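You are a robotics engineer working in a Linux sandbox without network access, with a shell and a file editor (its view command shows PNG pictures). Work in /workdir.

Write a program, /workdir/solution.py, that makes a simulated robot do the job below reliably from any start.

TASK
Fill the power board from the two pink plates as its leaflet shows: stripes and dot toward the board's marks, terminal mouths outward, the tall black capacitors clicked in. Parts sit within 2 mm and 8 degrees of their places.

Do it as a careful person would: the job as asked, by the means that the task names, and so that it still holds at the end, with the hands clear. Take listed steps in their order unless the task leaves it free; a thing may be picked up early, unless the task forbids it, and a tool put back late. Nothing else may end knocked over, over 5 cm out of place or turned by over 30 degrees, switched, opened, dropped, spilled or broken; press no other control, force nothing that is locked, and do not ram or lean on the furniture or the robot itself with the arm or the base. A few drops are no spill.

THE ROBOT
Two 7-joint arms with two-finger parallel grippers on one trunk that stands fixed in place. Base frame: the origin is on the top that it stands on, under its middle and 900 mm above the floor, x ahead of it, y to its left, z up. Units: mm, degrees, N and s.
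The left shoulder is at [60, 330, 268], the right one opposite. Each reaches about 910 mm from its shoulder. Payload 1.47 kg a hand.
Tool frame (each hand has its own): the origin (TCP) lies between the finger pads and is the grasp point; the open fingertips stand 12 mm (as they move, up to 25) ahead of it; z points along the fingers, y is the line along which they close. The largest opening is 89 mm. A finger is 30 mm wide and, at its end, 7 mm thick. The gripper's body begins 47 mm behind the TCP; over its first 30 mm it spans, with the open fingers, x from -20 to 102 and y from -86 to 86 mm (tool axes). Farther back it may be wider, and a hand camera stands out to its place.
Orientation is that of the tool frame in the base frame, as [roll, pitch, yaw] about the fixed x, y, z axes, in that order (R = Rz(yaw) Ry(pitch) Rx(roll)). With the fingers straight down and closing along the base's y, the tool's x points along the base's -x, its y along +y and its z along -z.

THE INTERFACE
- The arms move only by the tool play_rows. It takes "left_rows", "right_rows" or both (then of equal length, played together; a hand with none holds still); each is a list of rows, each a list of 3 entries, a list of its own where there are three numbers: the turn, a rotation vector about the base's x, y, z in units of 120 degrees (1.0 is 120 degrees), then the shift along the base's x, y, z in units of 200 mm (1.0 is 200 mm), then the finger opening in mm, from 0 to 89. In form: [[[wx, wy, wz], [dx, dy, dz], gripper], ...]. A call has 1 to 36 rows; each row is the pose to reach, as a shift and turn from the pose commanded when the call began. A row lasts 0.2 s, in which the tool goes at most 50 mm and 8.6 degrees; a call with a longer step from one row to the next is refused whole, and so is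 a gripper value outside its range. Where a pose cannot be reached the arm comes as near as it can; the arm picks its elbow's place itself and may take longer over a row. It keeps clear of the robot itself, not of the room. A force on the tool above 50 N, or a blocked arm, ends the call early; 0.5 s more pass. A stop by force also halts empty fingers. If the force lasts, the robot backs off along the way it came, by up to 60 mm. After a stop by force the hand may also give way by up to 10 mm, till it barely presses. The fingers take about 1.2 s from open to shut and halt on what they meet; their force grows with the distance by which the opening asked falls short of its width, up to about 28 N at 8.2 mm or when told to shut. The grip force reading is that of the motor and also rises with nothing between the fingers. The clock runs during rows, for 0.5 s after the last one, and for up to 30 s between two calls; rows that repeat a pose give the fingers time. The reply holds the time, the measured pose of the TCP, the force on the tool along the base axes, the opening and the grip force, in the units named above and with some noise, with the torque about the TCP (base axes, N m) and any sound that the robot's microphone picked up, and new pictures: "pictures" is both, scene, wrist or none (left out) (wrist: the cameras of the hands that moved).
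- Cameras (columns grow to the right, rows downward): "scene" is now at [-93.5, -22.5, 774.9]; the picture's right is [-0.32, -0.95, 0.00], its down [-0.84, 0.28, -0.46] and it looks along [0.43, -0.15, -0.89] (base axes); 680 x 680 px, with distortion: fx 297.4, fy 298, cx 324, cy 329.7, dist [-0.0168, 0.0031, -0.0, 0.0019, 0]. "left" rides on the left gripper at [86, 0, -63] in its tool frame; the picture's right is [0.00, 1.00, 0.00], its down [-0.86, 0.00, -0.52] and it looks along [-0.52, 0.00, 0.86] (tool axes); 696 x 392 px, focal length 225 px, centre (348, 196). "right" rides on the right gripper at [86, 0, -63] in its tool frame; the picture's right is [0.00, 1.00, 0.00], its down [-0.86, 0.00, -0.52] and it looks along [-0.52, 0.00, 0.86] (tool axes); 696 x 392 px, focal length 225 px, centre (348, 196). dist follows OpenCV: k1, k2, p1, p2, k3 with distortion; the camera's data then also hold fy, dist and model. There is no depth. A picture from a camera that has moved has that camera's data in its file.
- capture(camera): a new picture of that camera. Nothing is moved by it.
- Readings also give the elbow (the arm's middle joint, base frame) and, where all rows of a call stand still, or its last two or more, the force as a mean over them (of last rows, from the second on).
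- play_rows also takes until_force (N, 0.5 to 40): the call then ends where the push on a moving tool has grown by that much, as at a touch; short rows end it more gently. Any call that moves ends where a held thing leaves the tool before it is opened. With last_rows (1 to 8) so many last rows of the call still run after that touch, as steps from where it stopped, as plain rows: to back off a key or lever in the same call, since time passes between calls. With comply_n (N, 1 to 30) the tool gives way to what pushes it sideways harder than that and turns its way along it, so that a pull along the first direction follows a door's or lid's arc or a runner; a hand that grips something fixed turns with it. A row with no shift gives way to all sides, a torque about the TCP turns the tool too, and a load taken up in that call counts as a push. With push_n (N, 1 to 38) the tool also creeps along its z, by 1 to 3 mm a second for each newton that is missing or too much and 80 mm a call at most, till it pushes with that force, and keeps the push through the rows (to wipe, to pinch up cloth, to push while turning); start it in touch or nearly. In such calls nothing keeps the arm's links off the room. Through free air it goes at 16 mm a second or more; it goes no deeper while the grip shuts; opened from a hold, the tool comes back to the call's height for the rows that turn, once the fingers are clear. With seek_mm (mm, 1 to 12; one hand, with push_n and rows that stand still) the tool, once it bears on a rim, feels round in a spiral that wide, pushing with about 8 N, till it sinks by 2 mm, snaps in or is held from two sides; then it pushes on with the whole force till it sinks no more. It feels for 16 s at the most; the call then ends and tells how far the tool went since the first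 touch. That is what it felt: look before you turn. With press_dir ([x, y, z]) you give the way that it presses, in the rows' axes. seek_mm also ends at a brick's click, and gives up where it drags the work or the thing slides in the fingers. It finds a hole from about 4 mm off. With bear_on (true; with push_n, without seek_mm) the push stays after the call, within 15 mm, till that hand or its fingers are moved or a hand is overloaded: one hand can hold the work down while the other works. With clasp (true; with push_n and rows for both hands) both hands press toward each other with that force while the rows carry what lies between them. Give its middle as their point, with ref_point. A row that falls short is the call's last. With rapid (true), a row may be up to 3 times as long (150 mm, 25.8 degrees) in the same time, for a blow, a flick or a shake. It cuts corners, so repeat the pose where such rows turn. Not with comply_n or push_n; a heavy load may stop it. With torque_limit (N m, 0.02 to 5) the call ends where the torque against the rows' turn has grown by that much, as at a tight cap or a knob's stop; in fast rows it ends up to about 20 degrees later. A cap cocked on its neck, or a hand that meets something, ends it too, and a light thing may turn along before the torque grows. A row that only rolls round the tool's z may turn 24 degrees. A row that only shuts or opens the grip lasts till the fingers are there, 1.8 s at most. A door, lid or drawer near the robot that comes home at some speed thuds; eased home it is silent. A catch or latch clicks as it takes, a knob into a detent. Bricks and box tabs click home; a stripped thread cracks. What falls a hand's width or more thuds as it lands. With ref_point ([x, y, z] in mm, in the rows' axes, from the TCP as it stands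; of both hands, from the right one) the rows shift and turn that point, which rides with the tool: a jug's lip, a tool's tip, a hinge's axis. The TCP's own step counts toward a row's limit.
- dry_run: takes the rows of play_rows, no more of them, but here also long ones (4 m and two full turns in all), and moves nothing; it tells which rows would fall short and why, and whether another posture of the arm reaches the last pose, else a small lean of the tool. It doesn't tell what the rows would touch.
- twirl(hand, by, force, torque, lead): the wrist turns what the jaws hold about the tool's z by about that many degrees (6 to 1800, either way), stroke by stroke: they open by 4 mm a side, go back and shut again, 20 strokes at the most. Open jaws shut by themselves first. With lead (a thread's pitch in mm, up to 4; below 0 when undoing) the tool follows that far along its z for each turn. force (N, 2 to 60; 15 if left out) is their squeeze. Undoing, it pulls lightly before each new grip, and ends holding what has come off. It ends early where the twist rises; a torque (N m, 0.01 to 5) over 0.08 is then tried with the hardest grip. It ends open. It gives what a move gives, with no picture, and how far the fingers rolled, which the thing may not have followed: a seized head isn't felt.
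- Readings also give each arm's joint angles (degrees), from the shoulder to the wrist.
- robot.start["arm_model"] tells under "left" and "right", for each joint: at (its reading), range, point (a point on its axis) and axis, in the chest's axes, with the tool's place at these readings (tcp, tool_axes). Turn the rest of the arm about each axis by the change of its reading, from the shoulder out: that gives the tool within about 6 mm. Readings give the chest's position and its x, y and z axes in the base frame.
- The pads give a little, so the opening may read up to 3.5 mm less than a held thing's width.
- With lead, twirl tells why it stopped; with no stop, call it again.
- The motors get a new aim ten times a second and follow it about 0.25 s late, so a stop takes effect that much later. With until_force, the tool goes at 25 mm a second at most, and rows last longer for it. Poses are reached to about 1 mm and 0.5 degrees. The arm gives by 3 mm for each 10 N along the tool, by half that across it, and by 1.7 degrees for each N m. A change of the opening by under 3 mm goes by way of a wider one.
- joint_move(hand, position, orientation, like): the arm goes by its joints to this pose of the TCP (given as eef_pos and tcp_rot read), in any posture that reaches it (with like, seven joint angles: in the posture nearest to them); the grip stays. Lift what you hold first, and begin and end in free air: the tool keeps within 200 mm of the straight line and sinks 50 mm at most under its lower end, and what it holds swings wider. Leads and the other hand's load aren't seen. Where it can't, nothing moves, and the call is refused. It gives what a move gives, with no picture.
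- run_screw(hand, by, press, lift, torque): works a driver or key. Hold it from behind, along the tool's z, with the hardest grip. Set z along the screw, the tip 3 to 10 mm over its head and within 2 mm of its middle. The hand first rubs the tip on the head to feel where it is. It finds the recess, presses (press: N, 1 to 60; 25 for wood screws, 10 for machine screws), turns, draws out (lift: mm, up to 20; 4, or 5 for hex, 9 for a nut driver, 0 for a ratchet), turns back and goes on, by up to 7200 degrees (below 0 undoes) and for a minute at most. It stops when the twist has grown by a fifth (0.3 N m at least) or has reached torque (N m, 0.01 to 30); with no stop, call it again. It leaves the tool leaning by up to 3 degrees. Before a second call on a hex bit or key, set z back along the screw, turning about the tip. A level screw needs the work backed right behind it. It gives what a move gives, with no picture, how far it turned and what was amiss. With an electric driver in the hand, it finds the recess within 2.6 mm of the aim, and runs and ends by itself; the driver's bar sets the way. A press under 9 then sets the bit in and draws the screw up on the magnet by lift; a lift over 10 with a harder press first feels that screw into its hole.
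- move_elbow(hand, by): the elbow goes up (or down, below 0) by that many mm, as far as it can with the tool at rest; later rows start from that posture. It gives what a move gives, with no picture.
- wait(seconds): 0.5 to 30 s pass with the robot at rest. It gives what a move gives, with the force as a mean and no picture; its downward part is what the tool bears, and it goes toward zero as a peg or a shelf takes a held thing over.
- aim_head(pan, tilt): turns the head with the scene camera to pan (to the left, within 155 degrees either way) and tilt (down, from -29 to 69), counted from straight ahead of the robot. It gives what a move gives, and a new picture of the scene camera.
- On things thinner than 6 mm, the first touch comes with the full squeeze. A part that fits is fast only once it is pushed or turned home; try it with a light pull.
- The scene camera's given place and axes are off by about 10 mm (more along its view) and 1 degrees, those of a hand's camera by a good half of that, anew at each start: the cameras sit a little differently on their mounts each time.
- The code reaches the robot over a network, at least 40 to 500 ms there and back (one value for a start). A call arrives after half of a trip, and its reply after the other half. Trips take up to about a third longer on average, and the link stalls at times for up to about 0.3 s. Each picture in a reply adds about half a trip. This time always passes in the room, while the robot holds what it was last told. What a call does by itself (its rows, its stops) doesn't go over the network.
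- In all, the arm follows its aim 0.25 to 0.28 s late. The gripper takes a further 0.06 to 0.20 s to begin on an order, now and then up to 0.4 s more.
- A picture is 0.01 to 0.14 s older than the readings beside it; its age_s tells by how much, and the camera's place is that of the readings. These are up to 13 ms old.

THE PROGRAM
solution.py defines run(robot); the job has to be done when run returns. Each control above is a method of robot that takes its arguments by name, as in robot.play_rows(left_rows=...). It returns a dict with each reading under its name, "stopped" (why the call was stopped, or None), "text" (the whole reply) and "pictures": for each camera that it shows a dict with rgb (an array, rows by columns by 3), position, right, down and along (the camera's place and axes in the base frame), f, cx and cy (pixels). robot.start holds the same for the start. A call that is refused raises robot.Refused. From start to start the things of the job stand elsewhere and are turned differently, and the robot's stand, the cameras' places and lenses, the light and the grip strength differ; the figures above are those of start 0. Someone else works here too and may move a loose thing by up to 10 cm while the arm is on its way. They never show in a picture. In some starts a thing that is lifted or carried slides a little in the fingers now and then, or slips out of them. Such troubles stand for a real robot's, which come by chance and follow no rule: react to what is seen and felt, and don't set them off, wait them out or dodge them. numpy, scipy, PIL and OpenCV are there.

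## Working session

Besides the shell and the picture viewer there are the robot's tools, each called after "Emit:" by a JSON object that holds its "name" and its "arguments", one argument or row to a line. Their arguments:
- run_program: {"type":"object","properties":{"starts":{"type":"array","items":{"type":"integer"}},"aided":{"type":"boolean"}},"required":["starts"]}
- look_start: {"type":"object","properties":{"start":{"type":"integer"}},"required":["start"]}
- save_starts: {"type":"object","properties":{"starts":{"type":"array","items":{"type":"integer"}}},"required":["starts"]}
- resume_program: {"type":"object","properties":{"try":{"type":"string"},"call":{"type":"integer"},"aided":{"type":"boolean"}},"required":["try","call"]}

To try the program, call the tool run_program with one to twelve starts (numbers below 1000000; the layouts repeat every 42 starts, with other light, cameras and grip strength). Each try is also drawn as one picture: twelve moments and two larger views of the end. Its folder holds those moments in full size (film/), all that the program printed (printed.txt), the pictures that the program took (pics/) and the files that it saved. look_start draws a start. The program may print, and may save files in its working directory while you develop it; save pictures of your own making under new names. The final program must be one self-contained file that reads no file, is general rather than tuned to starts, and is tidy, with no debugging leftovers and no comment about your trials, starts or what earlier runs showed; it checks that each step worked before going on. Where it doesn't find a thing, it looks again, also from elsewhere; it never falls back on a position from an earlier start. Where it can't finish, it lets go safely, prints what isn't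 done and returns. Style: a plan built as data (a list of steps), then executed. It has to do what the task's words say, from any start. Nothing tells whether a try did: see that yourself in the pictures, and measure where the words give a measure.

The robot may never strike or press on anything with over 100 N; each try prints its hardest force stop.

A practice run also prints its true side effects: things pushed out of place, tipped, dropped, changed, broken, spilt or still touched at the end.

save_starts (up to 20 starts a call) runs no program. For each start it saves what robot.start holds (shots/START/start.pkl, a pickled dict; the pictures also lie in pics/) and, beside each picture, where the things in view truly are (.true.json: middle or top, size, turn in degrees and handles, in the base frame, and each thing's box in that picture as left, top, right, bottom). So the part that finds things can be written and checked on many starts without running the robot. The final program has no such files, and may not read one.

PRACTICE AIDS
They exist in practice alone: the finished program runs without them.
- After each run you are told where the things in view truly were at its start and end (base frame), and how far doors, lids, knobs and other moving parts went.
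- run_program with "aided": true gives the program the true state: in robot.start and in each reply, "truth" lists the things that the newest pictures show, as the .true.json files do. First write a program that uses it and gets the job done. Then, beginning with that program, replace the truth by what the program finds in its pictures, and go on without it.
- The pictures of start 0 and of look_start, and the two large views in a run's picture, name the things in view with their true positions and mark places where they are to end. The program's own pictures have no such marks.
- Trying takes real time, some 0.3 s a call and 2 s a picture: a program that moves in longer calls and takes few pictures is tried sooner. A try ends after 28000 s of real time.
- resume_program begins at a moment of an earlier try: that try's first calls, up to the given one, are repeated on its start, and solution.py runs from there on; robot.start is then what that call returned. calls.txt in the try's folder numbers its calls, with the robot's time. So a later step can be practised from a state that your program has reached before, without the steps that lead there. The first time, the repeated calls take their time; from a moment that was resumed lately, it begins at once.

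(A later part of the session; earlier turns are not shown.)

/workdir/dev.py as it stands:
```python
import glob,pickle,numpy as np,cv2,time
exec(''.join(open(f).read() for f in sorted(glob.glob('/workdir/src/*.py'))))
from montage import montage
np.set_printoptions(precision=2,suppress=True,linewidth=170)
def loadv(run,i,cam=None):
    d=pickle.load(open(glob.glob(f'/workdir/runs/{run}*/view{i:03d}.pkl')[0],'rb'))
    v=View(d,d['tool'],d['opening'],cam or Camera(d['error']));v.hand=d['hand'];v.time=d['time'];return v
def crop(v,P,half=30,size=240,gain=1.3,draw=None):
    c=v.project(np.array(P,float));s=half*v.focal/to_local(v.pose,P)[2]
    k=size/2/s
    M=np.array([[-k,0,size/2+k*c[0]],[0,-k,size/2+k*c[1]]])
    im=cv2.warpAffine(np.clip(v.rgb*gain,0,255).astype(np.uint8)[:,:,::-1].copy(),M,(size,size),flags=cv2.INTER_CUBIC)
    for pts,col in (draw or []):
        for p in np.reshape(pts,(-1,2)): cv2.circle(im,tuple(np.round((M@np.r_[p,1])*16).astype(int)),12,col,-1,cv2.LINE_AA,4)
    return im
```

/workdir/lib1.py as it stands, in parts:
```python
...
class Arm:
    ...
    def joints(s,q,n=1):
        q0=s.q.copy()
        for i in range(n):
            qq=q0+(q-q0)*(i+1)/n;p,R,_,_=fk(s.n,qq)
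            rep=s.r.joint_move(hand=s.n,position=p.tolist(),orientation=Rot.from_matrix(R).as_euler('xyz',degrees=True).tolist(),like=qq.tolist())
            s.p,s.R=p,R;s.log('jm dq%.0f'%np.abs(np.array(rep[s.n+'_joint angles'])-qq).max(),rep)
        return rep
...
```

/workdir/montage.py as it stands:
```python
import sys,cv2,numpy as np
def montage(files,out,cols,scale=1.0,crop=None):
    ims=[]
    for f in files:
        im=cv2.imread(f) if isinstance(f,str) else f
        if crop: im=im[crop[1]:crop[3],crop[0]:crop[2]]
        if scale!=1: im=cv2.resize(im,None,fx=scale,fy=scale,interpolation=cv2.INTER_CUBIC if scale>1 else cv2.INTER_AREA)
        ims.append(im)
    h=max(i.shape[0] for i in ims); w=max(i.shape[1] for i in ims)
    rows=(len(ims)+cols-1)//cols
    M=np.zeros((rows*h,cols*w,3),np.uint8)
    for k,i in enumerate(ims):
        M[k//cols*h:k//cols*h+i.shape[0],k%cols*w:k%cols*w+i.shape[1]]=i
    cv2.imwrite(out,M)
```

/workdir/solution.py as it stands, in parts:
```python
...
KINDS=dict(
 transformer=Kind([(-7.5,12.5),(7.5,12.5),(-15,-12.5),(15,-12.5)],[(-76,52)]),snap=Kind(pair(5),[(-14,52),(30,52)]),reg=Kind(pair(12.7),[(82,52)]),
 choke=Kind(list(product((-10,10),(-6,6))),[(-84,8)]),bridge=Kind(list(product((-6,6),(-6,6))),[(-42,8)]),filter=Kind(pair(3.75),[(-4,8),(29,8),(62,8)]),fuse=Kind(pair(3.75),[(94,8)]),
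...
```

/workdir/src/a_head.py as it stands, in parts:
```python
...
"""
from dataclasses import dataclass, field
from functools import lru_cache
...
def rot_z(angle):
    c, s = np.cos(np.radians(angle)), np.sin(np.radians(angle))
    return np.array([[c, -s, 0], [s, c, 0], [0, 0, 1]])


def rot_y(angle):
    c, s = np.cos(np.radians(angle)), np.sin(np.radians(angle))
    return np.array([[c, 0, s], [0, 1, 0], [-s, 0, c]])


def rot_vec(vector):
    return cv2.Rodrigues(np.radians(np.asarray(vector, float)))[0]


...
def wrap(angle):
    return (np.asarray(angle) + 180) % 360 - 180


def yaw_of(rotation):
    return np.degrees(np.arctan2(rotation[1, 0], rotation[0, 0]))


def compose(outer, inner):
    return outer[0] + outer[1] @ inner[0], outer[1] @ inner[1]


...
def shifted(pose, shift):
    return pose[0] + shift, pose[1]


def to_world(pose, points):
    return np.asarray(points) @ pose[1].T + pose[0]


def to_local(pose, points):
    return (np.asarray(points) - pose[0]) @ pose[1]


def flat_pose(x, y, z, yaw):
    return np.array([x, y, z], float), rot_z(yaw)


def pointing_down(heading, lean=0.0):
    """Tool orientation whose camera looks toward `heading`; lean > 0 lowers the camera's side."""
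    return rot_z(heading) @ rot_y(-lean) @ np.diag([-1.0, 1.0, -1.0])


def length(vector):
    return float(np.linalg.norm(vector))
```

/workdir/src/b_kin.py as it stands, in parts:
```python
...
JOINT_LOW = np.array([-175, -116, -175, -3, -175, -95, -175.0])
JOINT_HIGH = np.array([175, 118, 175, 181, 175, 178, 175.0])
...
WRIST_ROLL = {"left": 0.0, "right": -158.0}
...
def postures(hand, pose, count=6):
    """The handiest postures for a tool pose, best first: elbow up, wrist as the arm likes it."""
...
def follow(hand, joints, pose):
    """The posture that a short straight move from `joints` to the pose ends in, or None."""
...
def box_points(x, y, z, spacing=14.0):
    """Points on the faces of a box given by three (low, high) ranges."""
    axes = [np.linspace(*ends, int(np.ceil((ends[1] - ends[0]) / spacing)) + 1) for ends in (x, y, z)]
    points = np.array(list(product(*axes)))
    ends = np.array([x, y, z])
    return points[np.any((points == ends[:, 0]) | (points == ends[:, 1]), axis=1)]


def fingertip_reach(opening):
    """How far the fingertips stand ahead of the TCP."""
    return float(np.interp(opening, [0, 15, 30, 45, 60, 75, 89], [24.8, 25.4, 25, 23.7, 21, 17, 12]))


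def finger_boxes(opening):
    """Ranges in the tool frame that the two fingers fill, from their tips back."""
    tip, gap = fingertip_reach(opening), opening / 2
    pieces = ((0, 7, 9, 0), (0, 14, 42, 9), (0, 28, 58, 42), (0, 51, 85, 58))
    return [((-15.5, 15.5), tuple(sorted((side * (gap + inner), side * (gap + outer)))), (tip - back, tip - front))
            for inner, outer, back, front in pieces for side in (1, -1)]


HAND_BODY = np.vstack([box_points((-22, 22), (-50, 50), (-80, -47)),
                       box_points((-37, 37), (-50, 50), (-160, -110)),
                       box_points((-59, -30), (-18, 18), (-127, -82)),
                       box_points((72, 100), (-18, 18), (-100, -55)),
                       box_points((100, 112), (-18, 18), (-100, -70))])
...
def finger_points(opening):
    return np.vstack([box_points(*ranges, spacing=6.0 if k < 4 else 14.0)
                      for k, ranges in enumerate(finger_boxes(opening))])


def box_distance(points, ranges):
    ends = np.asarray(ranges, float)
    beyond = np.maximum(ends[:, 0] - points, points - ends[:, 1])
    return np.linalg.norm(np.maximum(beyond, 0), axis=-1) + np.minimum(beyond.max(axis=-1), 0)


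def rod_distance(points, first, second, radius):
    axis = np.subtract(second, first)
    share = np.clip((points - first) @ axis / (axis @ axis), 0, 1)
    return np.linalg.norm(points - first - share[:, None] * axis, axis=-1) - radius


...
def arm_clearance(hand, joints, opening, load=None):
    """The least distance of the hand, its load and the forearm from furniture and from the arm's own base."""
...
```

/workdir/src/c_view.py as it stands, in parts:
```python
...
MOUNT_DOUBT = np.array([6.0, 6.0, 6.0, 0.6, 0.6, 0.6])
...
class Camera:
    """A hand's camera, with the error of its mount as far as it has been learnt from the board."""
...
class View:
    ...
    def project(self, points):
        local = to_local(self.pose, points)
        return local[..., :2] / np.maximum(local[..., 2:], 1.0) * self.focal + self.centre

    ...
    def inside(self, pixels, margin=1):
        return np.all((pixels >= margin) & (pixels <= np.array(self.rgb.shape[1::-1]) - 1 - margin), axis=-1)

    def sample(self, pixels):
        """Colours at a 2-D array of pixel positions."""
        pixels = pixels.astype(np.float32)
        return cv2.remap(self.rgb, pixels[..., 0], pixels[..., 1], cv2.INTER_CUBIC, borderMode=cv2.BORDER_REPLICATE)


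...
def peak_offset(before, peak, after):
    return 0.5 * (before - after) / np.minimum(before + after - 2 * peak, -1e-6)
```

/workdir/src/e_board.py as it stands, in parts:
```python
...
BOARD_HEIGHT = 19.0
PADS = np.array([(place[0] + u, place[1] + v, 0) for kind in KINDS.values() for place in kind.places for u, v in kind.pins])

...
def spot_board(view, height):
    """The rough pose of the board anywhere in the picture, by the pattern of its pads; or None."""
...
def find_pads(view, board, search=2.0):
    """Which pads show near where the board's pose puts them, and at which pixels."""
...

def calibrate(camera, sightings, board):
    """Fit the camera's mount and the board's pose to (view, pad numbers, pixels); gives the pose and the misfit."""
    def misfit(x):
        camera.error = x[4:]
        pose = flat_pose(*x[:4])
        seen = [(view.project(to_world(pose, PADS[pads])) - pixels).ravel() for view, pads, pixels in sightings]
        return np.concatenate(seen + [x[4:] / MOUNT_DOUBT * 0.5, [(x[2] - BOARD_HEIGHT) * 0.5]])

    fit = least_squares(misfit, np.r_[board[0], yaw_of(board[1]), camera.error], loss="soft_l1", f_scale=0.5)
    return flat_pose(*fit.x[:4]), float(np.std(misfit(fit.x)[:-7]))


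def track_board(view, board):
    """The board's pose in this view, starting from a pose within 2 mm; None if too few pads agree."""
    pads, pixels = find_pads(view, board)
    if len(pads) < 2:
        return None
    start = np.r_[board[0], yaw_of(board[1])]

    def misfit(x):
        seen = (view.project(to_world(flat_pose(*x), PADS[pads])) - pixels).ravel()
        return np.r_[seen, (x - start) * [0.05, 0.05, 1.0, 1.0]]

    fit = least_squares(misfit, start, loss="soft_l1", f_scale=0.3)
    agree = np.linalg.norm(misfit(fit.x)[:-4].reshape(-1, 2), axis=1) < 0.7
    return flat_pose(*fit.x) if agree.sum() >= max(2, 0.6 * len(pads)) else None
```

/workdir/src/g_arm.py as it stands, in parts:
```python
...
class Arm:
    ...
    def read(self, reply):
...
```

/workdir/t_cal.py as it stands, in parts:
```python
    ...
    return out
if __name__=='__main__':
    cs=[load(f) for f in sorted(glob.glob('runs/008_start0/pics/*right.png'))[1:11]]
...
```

View /workdir/v/a.png

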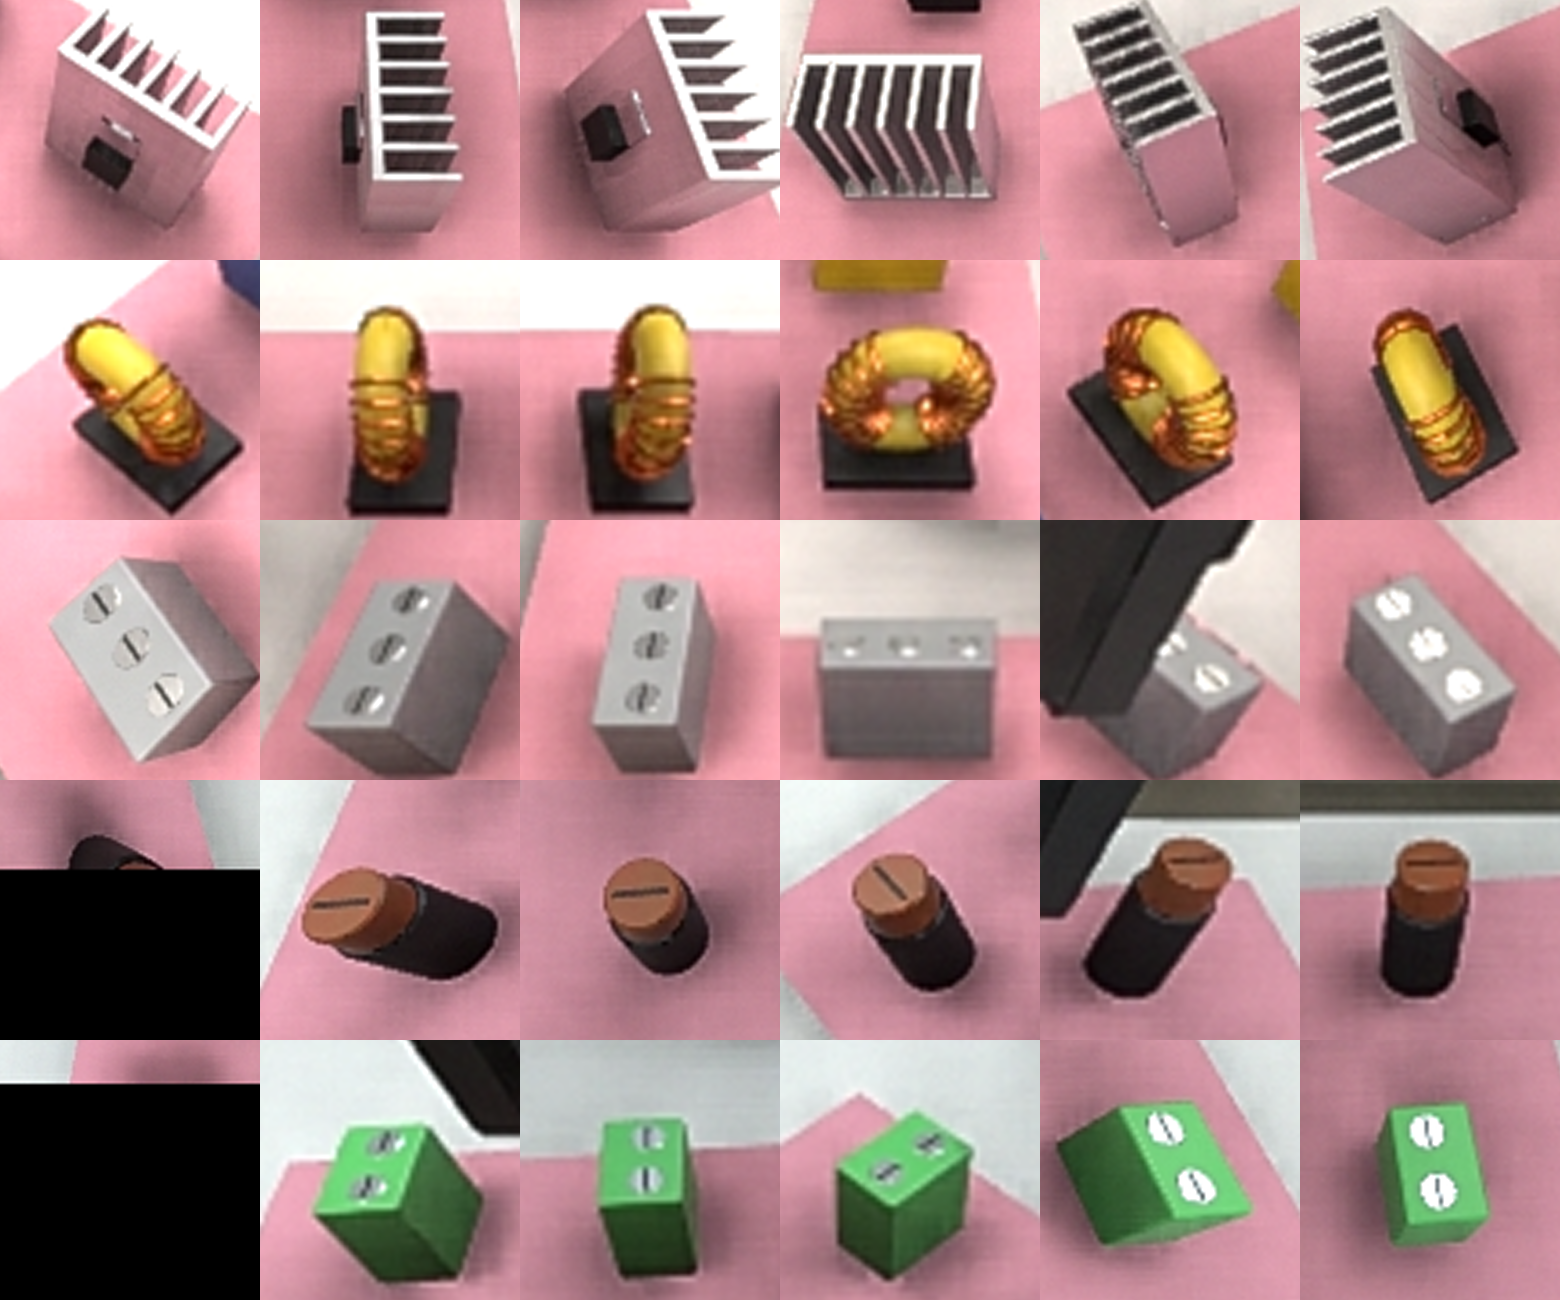

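```bash
cd /workdir && cp -r src src_old && cat > src/d_parts.py <<'E'
# ---------------------------------------------------------------- the parts

class Solid:
    """A convex prism: an outline drawn counter-clockwise, from `low` to `high` along the third axis of `frame`.

    Only `crisp` solids have edges to measure by; `tone` is 1 or -1 for a mark brighter or darker than all round it.
    """

    def __init__(self, outline, low, high, colour, frame=np.eye(3), crisp=True, tone=0):
        outline, n = np.asarray(outline, float), len(outline)
        sides = np.roll(outline, -1, axis=0) - outline
        outward = np.c_[sides[:, 1], -sides[:, 0], np.zeros(n)] / np.linalg.norm(sides, axis=1)[:, None]
        self.corners = np.vstack([np.c_[outline, np.full(n, level)] for level in (low, high)]) @ frame.T
        self.normals = np.vstack([outward, -Z, Z]) @ frame.T
        self.offsets = np.sum(self.normals * self.corners[[*range(n), 0, n]], axis=1)
        self.colour, self.tone = colour, tone
        # Rows of two corners and the two faces that meet between them.
        edges = [(n + k, n + (k + 1) % n, k, n + 1) for k in range(n)]
        if high - low > 0.5:
            edges += [(k, (k + 1) % n, k, n) for k in range(n)] + [(k, n + k, k, (k - 1) % n) for k in range(n)]
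        self.edges = np.array(edges if crisp else [], int).reshape(-1, 4)

    def entry(self, origin, rays):
        """The multiple of each ray at which it enters the solid; infinite where it misses."""
        pace = rays @ self.normals.T
        reach = (self.offsets - self.normals @ origin) / np.where(np.abs(pace) < 1e-9, 1e-9, pace)
        enters = np.where(pace < 0, reach, -np.inf).max(axis=-1)
        leaves = np.where(pace >= 0, reach, np.inf).min(axis=-1)
        return np.where((enters < leaves) & (enters > 0), enters, np.inf)


def rect(width, depth, u=0.0, v=0.0):
    return np.array([(-1, -1), (1, -1), (1, 1), (-1, 1)]) * (width / 2, depth / 2) + (u, v)


def arc(radius, angles):
    return radius * np.c_[np.cos(np.radians(angles)), np.sin(np.radians(angles))]


def disc(radius, u=0.0, v=0.0, sides=28):
    return arc(radius, np.arange(sides) * 360 / sides) + (u, v)


def mark(outline, level, colour, **options):
    return Solid(outline, level - 0.1, level + 0.05, colour, **options)


FRONT = np.array([X, Z, -Y]).T


def film_solids(width, depth, height):
    return [Solid(rect(width, depth), 0, height, "yellow")]


def bridge_solids(width, height, dot, dot_u, dot_v):
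    return [Solid(rect(width, width), 0, height, "black"), mark(disc(dot, dot_u, dot_v, 12), height, "red", tone=1),
            mark(rect(14, 2.6, 0, 4), height, "grey", crisp=False)]


def terminal_solids(colour, ways, width, depth, height, screw, screw_v, mouth_width, mouth_height, mouth_z):
    solids = [Solid(rect(width, depth), 0, height, colour)]
    for u in (np.arange(ways) - (ways - 1) / 2) * 10:
        solids += [mark(disc(screw, u, screw_v, 12), height, "metal", crisp=colour != "grey"),
                   mark(rect(mouth_width, mouth_height, u, mouth_z), depth / 2, "black", frame=FRONT, tone=-1)]
    return solids


def relay_solids(width, depth, height, bar_width, bar_depth, bar_u):
    return [Solid(rect(width, depth), 0, height, "orange"),
            mark(rect(bar_width, bar_depth, bar_u), height, "black", tone=-1)]


def fuse_solids(radius, shoulder, cap, height, slot_length, slot_width):
    return [Solid(disc(radius), 0, shoulder, "black"), Solid(disc(cap), shoulder, height, "brown"),
            mark(rect(slot_length, slot_width), height, "black", tone=-1)]


def can_solids(colour, radius, height, lid, half_angle, proud):
    stripe = np.vstack([arc(radius + proud, np.linspace(-half_angle, half_angle, 5)),
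                        arc(lid + 0.5, [half_angle, -half_angle])])
    return [Solid(disc(radius), 0, height, colour), Solid(stripe, 0, height + 0.1, "white"),
            mark(disc(lid), height + 0.1, "metal", tone=1)]


def transformer_solids(width, depth, shoulder, top_width, top_depth, height, label_width, label_depth, label_v):
    return [Solid(rect(width, depth), 0, shoulder, "blue"), Solid(rect(top_width, top_depth), shoulder, height, "blue"),
            mark(rect(label_width, label_depth, 0, label_v), height, "white", tone=1)]


def choke_solids(width, depth, foot, middle, ring, tube):
    solids = [Solid(rect(width, depth), 0, foot, "black")]
    for angle in range(0, 360, 30):
        frame = rot_y(angle)
        wound = 30 < angle % 180 < 150
        along, across = middle * frame[2, 0], middle * frame[2, 2]
        piece = disc(tube + 0.6 * wound, 0, across + ring, 10)
        solids.append(Solid(piece, along - 3.6, along + 3.6, "copper" if wound else "yellow",
                            frame=frame @ np.array([Y, Z, X]).T, crisp=False))
    return solids


def regulator_solids(width, height, front, wall, back, fin, chip_width, chip_depth, chip_low, chip_high):
    comb = [rect(fin, back - wall, u, (back + wall) / 2) for u in np.linspace(-1, 1, 7) * (width - fin) / 2]
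    comb.append(rect(width, wall - front, 0, (wall + front) / 2))
    return ([Solid(outline, 0, height, "mirror", crisp=False) for outline in comb]
            + [mark(outline, height, "bright", tone=1) for outline in comb]
            + [Solid(rect(chip_width, chip_depth, 0, front - chip_depth / 2), chip_low, chip_high, "black")])


@dataclass(eq=False)
class Kind:
    """A kind of part. Its frame lies in the middle of its underside, turned as the board's frame when it is set."""
    name: str
    solids: list
    pins: list
    places: list
    widths: dict            # what the fingers span when they close along a direction of the part's frame
    grip_height: float      # of the fingertips over the underside
    two_way: bool = False   # may be set turned by half a turn
    clicks: bool = False

    def __post_init__(self):
        corners = np.vstack([solid.corners for solid in self.solids])
        self.ranges = np.c_[corners.min(axis=0), corners.max(axis=0)]
        self.hull = box_points(*(self.ranges - [(0, 0), (0, 0), (PIN_LENGTH, 0)]))


@dataclass(eq=False)
class Part:
    kind: Kind
    pose: tuple


def pin_pair(half):
    return [(-half, 0), (half, 0)]


def round_widths(diameter):
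    return {direction: diameter for direction in (90, 60, 120, 0, 30, 150)}


PIN_LENGTH = 6.3
DIMS = {
    "film": (film_solids, (), [25.5, 10.5, 18.2]),
    "bridge": (bridge_solids, (), [18.3, 10.2, 2.65, -5, -5]),
    "term": (terminal_solids, ("green", 2), [19.3, 13.5, 18.1, 2.75, 1.05, 5.5, 6, 7]),
    "mains": (terminal_solids, ("grey", 3), [29.4, 13.5, 18.1, 2.75, 1.05, 5.5, 6, 7]),
    "relay": (relay_solids, (), [28.2, 12.4, 20.2, 4, 11, -10.5]),
    "fuse": (fuse_solids, (), [7.1, 17.5, 6.3, 24.6, 9.6, 1.6]),
    "filter": (can_solids, ("purple",), [7.9, 24.1, 5.65, 35, 0.2]),
    "snap": (can_solids, ("black",), [12.25, 39.8, 9.0, 35, 0.2]),
    "transformer": (transformer_solids, (), [42.8, 36.25, 20.6, 30.3, 26.5, 32, 26.3, 9.2, -6.8]),
    "choke": (choke_solids, (), [27.4, 17.6, 3, 16, 9.5, 4.5]),
    "reg": (regulator_solids, (), [35, 37.5, -7.5, -4.5, 8, 1.4, 9.5, 4.2, 10, 19.5]),
}
def _s(k): return DIMS[k][0](*DIMS[k][1],*DIMS[k][2])
FILM = Kind("film capacitor", _s("film"), pin_pair(11.25), [(-84, -28), (-40, -28)], {90: 11}, 4, two_way=True)
BRIDGE = Kind("bridge rectifier", _s("bridge"), list(product((-6, 6), (-6, 6))), [(-42, 8)], {90: 19, 0: 19}, 2.5)
TERMINAL = Kind("output terminal", _s("term"), pin_pair(5), [(22, -64), (76, -64)], {90: 14, 0: 20}, 4)
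MAINS = Kind("mains terminal", _s("mains"), pin_pair(10), [(-70, -64)], {90: 14, 0: 30}, 4)
RELAY = Kind("output relay", _s("relay"), [(-11, 3.75), (-11, -3.75), (10, 0)], [(22, -28), (76, -28)], {90: 13}, 5)
FUSE = Kind("upright fuse holder", _s("fuse"), pin_pair(3.75), [(94, 8)], round_widths(14), 6, two_way=True)
FILTER = Kind("filter capacitor", _s("filter"), pin_pair(3.75), [(-4, 8), (29, 8), (62, 8)], round_widths(16), 7)
TRANSFORMER = Kind("potted transformer", _s("transformer"), [(-7.5, 12.5), (7.5, 12.5), (-15, -12.5), (15, -12.5)],
                   [(-76, 52)], {90: 37, 0: 44}, 6)
CHOKE = Kind("ring choke", _s("choke"), list(product((-10, 10), (-6, 6))), [(-84, 8)], {90: 11}, 8, two_way=True)
REGULATOR = Kind("finned regulator", _s("reg"), pin_pair(12.7), [(82, 52)], {0: 35}, 16)
SNAP_IN = Kind("snap-in capacitor", _s("snap"), pin_pair(5), [(-14, 52), (30, 52)], round_widths(25), 16, clicks=True)
KINDS = (FILM, BRIDGE, TERMINAL, MAINS, RELAY, FUSE, FILTER, TRANSFORMER, CHOKE, REGULATOR, SNAP_IN)
KEY=dict(zip("film bridge term mains relay fuse filter transformer choke reg snap".split(),KINDS))


E
sed -i 's/for kind in KINDS.values() for/for kind in KINDS for/' src/e_board.py
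cat > src/f_fit.py <<'E'
# ---------------------------------------------------------------- measuring a part by its edges

@lru_cache(maxsize=None)
def finger_solids(opening):
    return [Solid(rect(x[1] - x[0], y[1] - y[0], np.mean(x), np.mean(y)), *z, "black")
            for x, y, z in finger_boxes(opening)]


def covered(view, points, others):
    """Which points the fingers or other parts hide from the camera."""
    hidden = np.zeros(len(points), bool)
    eye, middle = view.pose[0], points.mean(axis=0)
    near = [(part.kind.solids, part.pose) for part in others if rod_distance(part.pose[0][None], eye, middle, 0)[0] < 80]
    for solids, pose in [(finger_solids(round(view.opening, 1)), view.tool)] + near:
        origin = to_local(pose, eye)
        rays = to_local(pose, points) - origin
        for solid in solids:
            hidden |= solid.entry(origin, rays) < 1
    return hidden


def edge_samples(view, solids, pose, others):
    """Rows for points along a part's visible edges: the point and the edge's direction in its frame, and the tone."""
    eye = to_local(pose, view.pose[0])
    spacing = 1.5 * length(eye) / view.focal
    rows = []
    for si,solid in enumerate(solids):
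        facing = solid.normals @ eye > solid.offsets
        for first, second, one, other in solid.edges:
            crease = solid.normals[one] @ solid.normals[other] < 0.7
            if facing[one] != facing[other] or (crease and facing[one]):
                way = solid.corners[second] - solid.corners[first]
                count = max(1, int(length(way) / spacing))
                shares = ((np.arange(count) + 0.5) / count)[slice(1, -1) if count > 3 else slice(None)]
                rows += [[*(solid.corners[first] + share * way), *(way / length(way)), solid.tone,si,first,second,share] for share in shares]
    rows = np.array(rows)
    rays = rows[:, :3] - eye
    depth = np.min([solid.entry(eye, rays) for solid in solids], axis=0)
    shown = depth > 1 - 0.5 / np.linalg.norm(rays, axis=1)
    world = to_world(pose, rows[:, :3])
    return rows[shown & view.inside(view.project(world), 6) & ~covered(view, world, others)]


def match_edges(view, pose, samples, search):
    """For each edge point the nearest edge in the picture: its pixel, the normal, and whether there is one."""
    points, directions, tones = samples[:, :3], samples[:, 3:6], samples[:, 6:7]
    pixels = view.project(to_world(pose, points))
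    along = view.project(to_world(pose, points + directions)) - pixels
    along /= np.maximum(np.linalg.norm(along, axis=1, keepdims=True), 1e-6)
    normals = along[:, ::-1] * (1, -1)
    steps = np.arange(-search - 0.75, search + 0.76, 0.25)
    line = pixels[:, None] + steps[None, :, None] * normals[:, None]
    profile = sum(view.sample(line + side * along[:, None]) for side in (-1, 0, 1)) / 3
    rise = profile[:, 4:] - profile[:, :-4]
    change = np.linalg.norm(rise, axis=2) * (rise.sum(axis=2) * tones >= 0)
    inner, steps = change[:, 1:-1], steps[3:-3]
    peaks = (inner >= change[:, :-2]) & (inner > change[:, 2:]) & (inner > 0.035 * view.rgb.mean())
    best = np.where(peaks, inner * np.exp(-(steps / search) ** 2), 0).argmax(axis=1)
    rows = np.arange(len(points))
    offset = steps[best] + 0.25 * peak_offset(*(change[rows, best + k] for k in range(3))).clip(-1, 1)
    return pixels + offset[:, None] * normals, normals, peaks[rows, best]


STANDING = np.array([5, 5, 0.02, 0.05, 0.05, 15])


def fit_part(views, part, doubt, others=(), axes=None, searches=(4, 2.5, 1.5, 1.5)):
    """Refine a part's pose, which is off by about `doubt` in shift and turn along `axes` (its own, if none).

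    Gives the pose and the share of its visible edges that the pictures bear out.
    """
    axes = part.pose[1] if axes is None else axes

    def moved(x):
        return part.pose[0] + axes @ x[:3], rot_vec(axes @ x[3:]) @ part.pose[1]

    def misfit(x):
        pose = moved(x)
        return np.concatenate([np.sum((view.project(to_world(pose, points)) - pixels) * normals, axis=1)
                               for view, points, pixels, normals in matches])

    change = np.zeros(6)
    for search in searches:
        matches, count = [], 0
        for view in views:
            samples = edge_samples(view, part.kind.solids, moved(change), others)
            if len(samples):
                pixels, normals, found = match_edges(view, moved(change), samples, search)
                matches.append((view, samples[found, :3], pixels[found], normals[found]))
                count += len(samples)
        if count < 12:
            return part.pose, 0.0
        for scale in (search / 2, search / 3, search / 3):
            off = misfit(change)
            slope = np.array([misfit(change + 0.01 * unit) - off for unit in np.eye(6)]).T / 0.01
            weighted = slope.T / (1 + (off / scale) ** 2)
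            change = change - np.linalg.solve(weighted @ slope + np.diag(doubt ** -2.0), weighted @ off + change / doubt ** 2)
    return moved(change), np.sum(np.abs(misfit(change)) < 0.8) / count


E
cat > t_dims.py <<'E'
from dev import *
import sys
def cal(run,idx):
    cam=Camera();S=[]
    for i in idx:
        v=loadv(run,i,cam);b=spot_board(v,19);S.append((v,*find_pads(v,b)))
    board,m=calibrate(cam,S,b);print(board[0],yaw_of(board[1]),cam.error,m);return cam
cl,cr=cal('009',range(5)),cal('009',range(13,18))
VL=[loadv('009',i,cl) for i in range(5,13)];VR=[loadv('009',i,cr) for i in range(18,26)]
PL=[('transformer',266,110,20),('reg',289,42,-70),('choke',215,92,-70),('bridge',240,24,20),('film',172,76,-70),('film',197,8,20),('mains',142,25,-70)]
PR=[('filter',318,-422,-85),('filter',322,-470,95),('filter',326,-518,-175),('fuse',232,-525,5),('relay',271,-436,95),('relay',277,-505,-85),('term',225,-429,-85),('term',228,-477,95),('snap',369,-426,95),('snap',373,-486,5)]
def fitdims(V,k,p0,others,ims=None,w=.5):
        f,fix,d0=DIMS[k];d0=np.array(d0,float);p=np.r_[p0,d0]
        for se in (3,2.5,2,1.5,1.5,1.2):
            S=f(*fix,*p[4:]);pose=flat_pose(*p[:4]);M=[]
            for v in V:
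                s=edge_samples(v,S,pose,others)
                if len(s)<5: continue
                px,nr,ok=match_edges(v,pose,s,se);M.append((v,s[ok,7:],px[ok],nr[ok]))
            def res(p):
                S=f(*fix,*p[4:]);pose=flat_pose(*p[:4]);out=[]
                C=np.vstack([s.corners for s in S]);o=np.cumsum([0]+[len(s.corners) for s in S])
                for v,ix,px,nr in M:
                    a=C[o[ix[:,0].astype(int)]+ix[:,1].astype(int)];b=C[o[ix[:,0].astype(int)]+ix[:,2].astype(int)]
                    out.append(np.sum((v.project(to_world(pose,a+(b-a)*ix[:,3:]))-px)*nr,1))
                return np.concatenate(out+[(p[4:]-d0)*w]+[[(p[2]-p0[2])*5]]*4)
            p=least_squares(res,p,loss='cauchy',f_scale=.4,diff_step=1e-5).x
        r=res(p);print(k,p[:4],p[4:],'mad %.2f'%np.median(np.abs(r)))
        if ims is not None:
            S=f(*fix,*p[4:]);pose=flat_pose(*p[:4])
            for v in V[:7]:
                s=edge_samples(v,S,pose,others)
                ims.append(crop(v,pose[0]+Z*15,26,220,draw=[(v.project(to_world(pose,s[:,:3])),(0,255,0))]))
        return p
if __name__=='__main__':
  ims=[]
  for V,P in ((VL,PL),(VR,PR)):
    for n,(k,x,y,yaw) in enumerate(P):
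        others=[Part(KEY[o[0]],flat_pose(o[1],o[2],12,o[3])) for m,o in enumerate(P) if m!=n]
        fitdims(V,k,[x,y,12,yaw],others,ims if k in sys.argv[1:] else None)
        out=[]
        for v in V:
            p,q=fit_part([v],Part(KEY[k],flat_pose(x+1,y-1,12,yaw+4)),STANDING,others);out.append([p[0][0]-x,p[0][1]-y,wrap(yaw_of(p[1])-yaw),q])
        out=np.array(out);out=out[out[:,3]>0];print('     single: mean',out.mean(0),'sd',out.std(0),'minq %.2f'%out[:,3].min())
  if ims: montage(ims,'v/a.png',7)
E
sed -i 's/\[(x\[2\] - BOARD_HEIGHT) \* 0.5\]\])/[(x[2] - BOARD_HEIGHT) * 0.5]])/' src/e_board.py
python - <<'E'
import re
s=open('/workdir/src/e_board.py').read()
old=s[s.index('def calibrate'):s.index('def track_board')]
new='''def calibrate(camera, sightings, board):
    """Fit the camera's mount and the board's pose to (view, pad numbers, pixels); gives the pose and the misfit."""
    def misfit(x):
        camera.error = x[3:]
        pose = flat_pose(x[0], x[1], BOARD_HEIGHT, x[2])
        seen = [(view.project(to_world(pose, PADS[pads])) - pixels).ravel() for view, pads, pixels in sightings]
        return np.concatenate(seen + [x[3:] / MOUNT_DOUBT * 0.5])

    x = least_squares(misfit, np.r_[board[0][:2], yaw_of(board[1]), camera.error], loss="soft_l1", f_scale=0.5).x
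    return flat_pose(x[0], x[1], BOARD_HEIGHT, x[2]), float(np.std(misfit(x)[:-6]))


'''
open('/workdir/src/e_board.py','w').write(s.replace(old,new))
E
time python t_dims.py reg choke fuse snap
```

```text
[ 306.88 -215.75   19.  ] -101.77254691663325 [-4.93  0.98 -0.16 -0.32  0.07 -0.2 ] 0.1280220967641923
[ 306.9  -215.75   19.  ] -101.49056189385492 [-6.84 -1.86  6.35  0.06  0.55 -0.48] 0.17550312280894909
transformer [266.08 110.    12.21  20.02] [42.72 36.25 20.77 30.34 26.46 32.25 26.22  9.18 -6.88] mad 0.28
     single: mean [0.16 0.1  0.11 0.87] sd [0.24 0.17 0.31 0.05] minq 0.75
reg [290.12  42.36  12.   -70.15] [34.76 37.4  -7.44 -5.22  8.45  1.3   9.42  4.11  9.79 19.08] mad 0.20
     single: mean [1.08 0.36 0.3  0.85] sd [0.31 0.15 1.08 0.04] minq 0.80
choke [215.47  91.69  12.   -70.03] [27.59 18.25  1.09 16.    9.5   4.5 ] mad 0.17
     single: mean [ 0.29 -0.42  0.29  0.86] sd [0.36 0.24 0.74 0.14] minq 0.61
bridge [240.02  24.16  12.    20.28] [18.33 10.3   2.63 -5.04 -5.02] mad 0.18
     single: mean [0.01 0.17 0.14 0.94] sd [0.13 0.15 0.25 0.04] minq 0.86
film [172.28  76.01  11.97 -69.83] [25.5  10.47 18.31] mad 0.20
     single: mean [ 0.27 -0.01  0.33  0.97] sd [0.13 0.2  0.62 0.03] minq 0.94
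film [196.86   8.39  11.48  20.44] [25.42 10.47 18.59] mad 0.24
     single: mean [-0.12  0.47  0.32  0.97] sd [0.15 0.18 0.29 0.02] minq 0.95
mains [141.98  24.62  11.96 -69.8 ] [29.35 13.45 18.1   2.75  1.05  6.06 13.98  0.54] mad 0.20
     single: mean [ 0.08 -0.34  0.24  0.95] sd [0.21 0.16 0.6  0.05] minq 0.83
filter [ 317.76 -421.73   12.    -84.7 ] [ 7.86 24.31  5.52 35.23  0.33] mad 0.23
     single: mean [-0.16  0.42  0.18  0.94] sd [0.18 0.49 0.69 0.04] minq 0.87
filter [ 322.   -469.39   12.     94.81] [ 7.88 24.31  5.67 35.69  0.13] mad 0.29
     single: mean [0.08 0.52 0.78 0.94] sd [0.17 0.45 0.81 0.05] minq 0.84
filter [ 326.2  -517.57   11.98 -176.99] [ 7.89 23.89  5.79 34.15  0.13] mad 0.29
     single: mean [ 0.27  0.62 -0.13  0.94] sd [0.14 0.42 1.09 0.03] minq 0.90
fuse [ 232.66 -525.48   12.03    5.04] [ 6.86 17.84  5.97 25.21 11.49  1.11] mad 0.25
     single: mean [ 0.51 -0.82  3.16  0.86] sd [0.14 0.46 4.65 0.06] minq 0.79
relay [ 270.88 -435.95   11.96   95.27] [ 28.24  12.41  19.95   3.83  10.98 -10.58] mad 0.26
     single: mean [-0.04  0.05  0.14  0.95] sd [0.18 0.45 0.79 0.06] minq 0.80
relay [ 277.01 -505.76   11.64  -85.09] [ 28.08  12.49  20.3    3.83  10.78 -10.31] mad 0.27
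     single: mean [ 0.12 -0.72  0.12  0.94] sd [0.18 0.37 1.07 0.05] minq 0.83
term [ 224.18 -429.96   11.98  -84.72] [19.22 13.52 18.13  2.75  0.93 11.2   9.56  1.66] mad 0.24
     single: mean [-0.77 -0.96  0.92  0.92] sd [0.08 0.45 0.72 0.09] minq 0.72
term [ 228.46 -477.77   12.01   95.11] [19.08 13.59 18.15  2.73  1.11  6.04  4.82  7.54] mad 0.22
     single: mean [ 0.46 -0.83  0.27  0.96] sd [0.13 0.4  0.48 0.03] minq 0.90
snap [ 368.21 -425.17   11.94   95.36] [12.23 39.46  8.88 35.1   0.35] mad 0.36
     single: mean [-0.67  0.37  1.64  0.89] sd [0.57 0.87 4.03 0.18] minq 0.43
snap [ 373.46 -484.89   12.01    4.43] [12.26 39.61  8.81 33.37  0.12] mad 0.39
     single: mean [0.45 0.87 0.49 0.89] sd [0.29 0.51 1.16 0.15] minq 0.50
real	1m20.003s
user	1m41.108s
sys	0m0.701s
```

View /workdir/v/a.png

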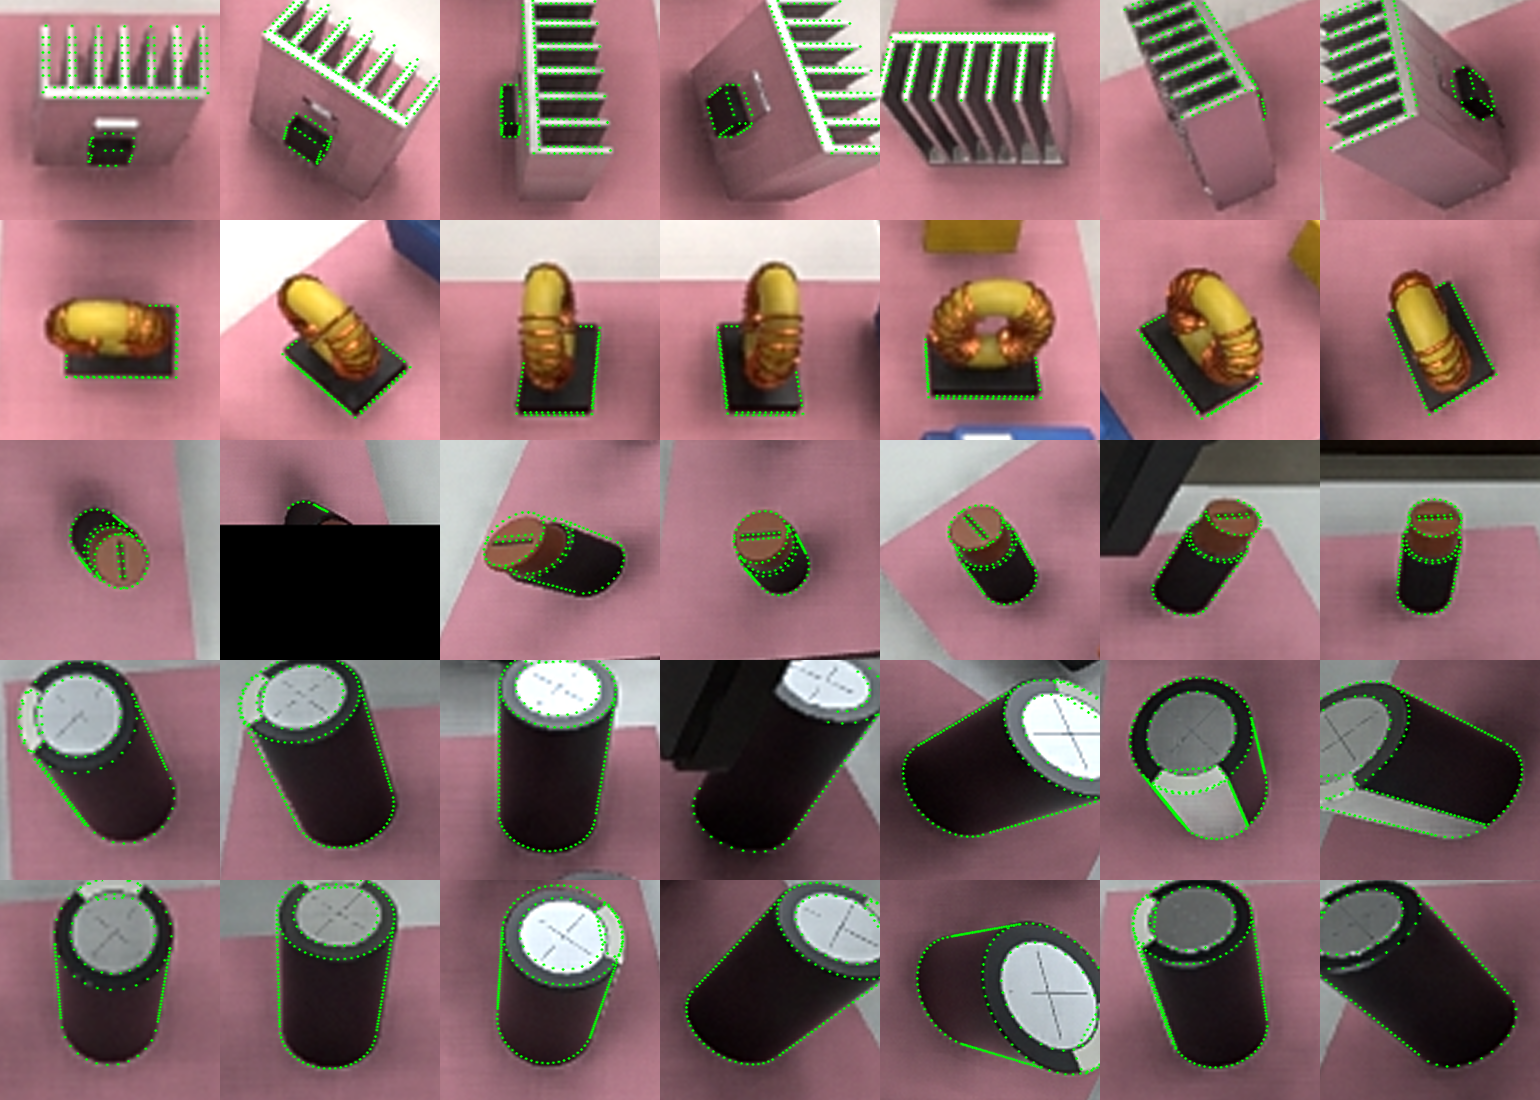

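```bash
cd /workdir && python - <<'E'
s=open('src/d_parts.py').read()
s=s.replace("[7.1, 17.5, 6.3, 24.6, 9.6, 1.6]","[6.9, 17.9, 6.0, 25.0, 10.5, 1.3]").replace("[7.9, 24.1, 5.65, 35, 0.2]","[7.9, 24.2, 5.65, 35, 0.2]").replace("[12.25, 39.8, 9.0, 35, 0.2]","[12.25, 39.6, 8.9, 34.5, 0.2]")
s=s.replace("[42.8, 36.25, 20.6, 30.3, 26.5, 32, 26.3, 9.2, -6.8]","[42.8, 36.25, 20.8, 30.3, 26.5, 32.2, 26.3, 9.2, -6.9]").replace("[35, 37.5, -7.5, -4.5, 8, 1.4, 9.5, 4.2, 10, 19.5]","[34.8, 37.4, -7.9, -5.7, 7.9, 1.3, 9.4, 4.1, 9.8, 19.1]")
s=s.replace("[27.4, 17.6, 3, 16, 9.5, 4.5]","[27.4, 17.6, 2.6, 16, 9.5, 4.5]")
open('src/d_parts.py','w').write(s)
E
cat > src/h_hold.py <<'E'
# ---------------------------------------------------------------- choosing how to hold a part

FINGER_PLAY = 4.0
PALLET_RIMS = [((side * 124 - 5, side * 124 + 5), (-98, 98), (-19, 6)) for side in (1, -1)]
PALLET_RIMS += [((side * 114 - 7, side * 114 + 7), (v - 5, v + 5), (0, 7)) for side in (1, -1) for v in (31, -46)]


@dataclass
class Hold:
    """A way to take a part: the tool's pose in the part's frame, and the part's turn on its place."""
    hand: str
    tool: tuple
    width: float
    turn: float

    @property
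    def opening(self):
        return self.width + 2 * FINGER_PLAY


def hold_pose(kind, width, heading, lean):
    rotation = pointing_down(heading, lean)
    height = kind.grip_height + 15 * abs(np.sin(np.radians(lean))) - 6 * rotation[2, 2]
    return Z * height - rotation[:, 2] * (fingertip_reach(width) - 6), rotation


def way_out(tool, rise):
    """Tool poses from a part's seat to `rise` over it: up till the pins are free, then back along the fingers."""
    free = shifted(tool, Z * 11)
    return [tool, free, shifted(free, tool[1][:, 2] * (rise - 11) / tool[1][2, 2])]


def obstacles(parts, board):
    return [(part.pose, part.kind.ranges) for part in parts] + [(board, ranges) for ranges in PALLET_RIMS]


def room(points, boxes):
    return min(box_distance(to_local(pose, points), ranges).min() for pose, ranges in boxes)


def way_room(way, hold, load, boxes):
    """The least distance of the hand and its load from parts and pallet along a way in or out."""
    poses = way + [shifted(way[1], (way[2][0] - way[1][0]) * share) for share in (0.25, 0.5, 0.75)]
    hand = np.vstack([HAND_BODY, finger_points(round(hold.opening)), load])
    return room(np.vstack([to_world(pose, hand) for pose in poses]), boxes)


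def way_postures(hand, way, opening, load):
    """Postures at the upper end of a way from which the arm can go all along it, clear of the furniture."""
    found = []
    for upper in postures(hand, way[-1], 3):
        lower = follow(hand, upper, way[0])
        if lower is not None and min(arm_clearance(hand, q, opening, load) for q in (upper, lower)) > 6:
            found.append(upper)
    return found


def strain(hand, joints):
    """How awkward a posture is."""
    near_limit = np.maximum(0, 20 - np.minimum(joints - JOINT_LOW, JOINT_HIGH - joints))
    return abs(joints[4] - WRIST_ROLL[hand]) / 10 + near_limit.sum() / 3 + max(0, 45 - joints[3]) / 3


HOVER = 62.0


def choose_hold(part, place, boxes, hands):
    """The best way to take the part from where it stands to its place, or None."""
    kind = part.kind
    for leans in ((0,), (12, -12, 20), (26, -20, 31)):
        ranked = []
        for (rank, (closing, width)), side, lean, turn in product(enumerate(kind.widths.items()), (90, -90), leans,
                                                                  (0, 180) if kind.two_way else (0,)):
            hold = Hold(None, hold_pose(kind, width, closing + side, lean), width, turn)
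            load = to_local(hold.tool, kind.hull)
            ways = [way_out(compose(pose, hold.tool), HOVER) for pose in (part.pose, turned(place, turn))]
            space = min(way_room(way, hold, load, boxes) for way in ways)
            if space < 1:
                continue
            for order, hand in enumerate(hands):
                ends = [way_postures(hand, way, hold.opening, load) for way in ways]
                if all(ends):
                    first, last = ends[0][0], ends[1][0]
                    cost = (strain(hand, first) + strain(hand, last) + np.abs(first - last).max() / 100
                            + rank + 6 * order + max(0, 5 - space) + abs(lean) / 10)
                    ranked.append((cost, replace(hold, hand=hand)))
                    break
        if ranked:
            return min(ranked, key=lambda item: item[0])[1]
    return None


def turned(pose, angle):
    return pose[0], pose[1] @ rot_z(angle)


def place_pose(board, place):
    return compose(board, flat_pose(*place, 0, 0))


E
sed -i 's/^from dataclasses import dataclass, field/from dataclasses import dataclass, field, replace/' src/a_head.py
cat > layouts.py <<'E'
from dev import *
import json
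LP=[('transformer',0,0,0),('reg',-1,-72,270),('choke',-54,0,270),('bridge',-54,-72,0),('film',-100,0,270),('film',-100,-72,0),('mains',-146,-38,270)]
RP=[('fuse',0,0,0),('term',0,48,90),('term',0,96,270),('relay',46,16,270),('relay',46,86,90),('filter',94,0,180),('filter',94,48,90),('filter',94,96,270),('snap',144,26,0),('snap',145,87,90)]
def layout(s):
    T={}
    for f in glob.glob(f'shots/{s}/pics/*.true.json'):
        for t in json.load(open(f))['things']: T[t['name']]=t
    g=lambda n,z:flat_pose(*T[n]['centre'][:2],z,T[n]['yaw'])
    parts=[Part(KEY[k],compose(g(n,12),flat_pose(x,y,0,a))) for n,P in (('potted transformer',LP),('upright fuse holder',RP)) for k,x,y,a in P]
    return g('solder pallet',19),parts
ORDER=[(k,p) for k in (FILM,BRIDGE,TERMINAL,MAINS,RELAY,FUSE,FILTER,TRANSFORMER,CHOKE,REGULATOR,SNAP_IN) for p in k.places]
if __name__=='__main__':
  import sys
  for s in map(int,sys.argv[1:]):
    board,parts=layout(s);todo=list(parts);out=[];t=time.time()
    for k,pl in ORDER:
        p=[q for q in todo if q.kind is k][0];todo.remove(p)
        place=place_pose(board,pl)
        h=choose_hold(p,place,obstacles([q for q in parts if q is not p],board),('left','right') if p.pose[0][1]>-200 else ('right','left'))
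        if h is None: out.append(k.name[:5]+' NONE')
        else: out.append('%s%d/%d'%(h.hand[0],round(yaw_of(h.tool[1]@np.diag([-1,1,-1]))),round(np.degrees(np.arcsin(-h.tool[1][2,0])))))
        p.pose=place
    print(s,' '.join(out),'%.0fs'%(time.time()-t),flush=True)
E
export OMP_NUM_THREADS=1 OPENBLAS_NUM_THREADS=1; (python layouts.py $(seq 0 2 41) > /tmp/a.txt & python layouts.py $(seq 1 2 41) > /tmp/b.txt; wait); sort -n /tmp/a.txt /tmp/b.txt
```

```text
Still running in the background as job /tmp/bash_jobs.1000/a938ef126f46 (pid 2078).
```

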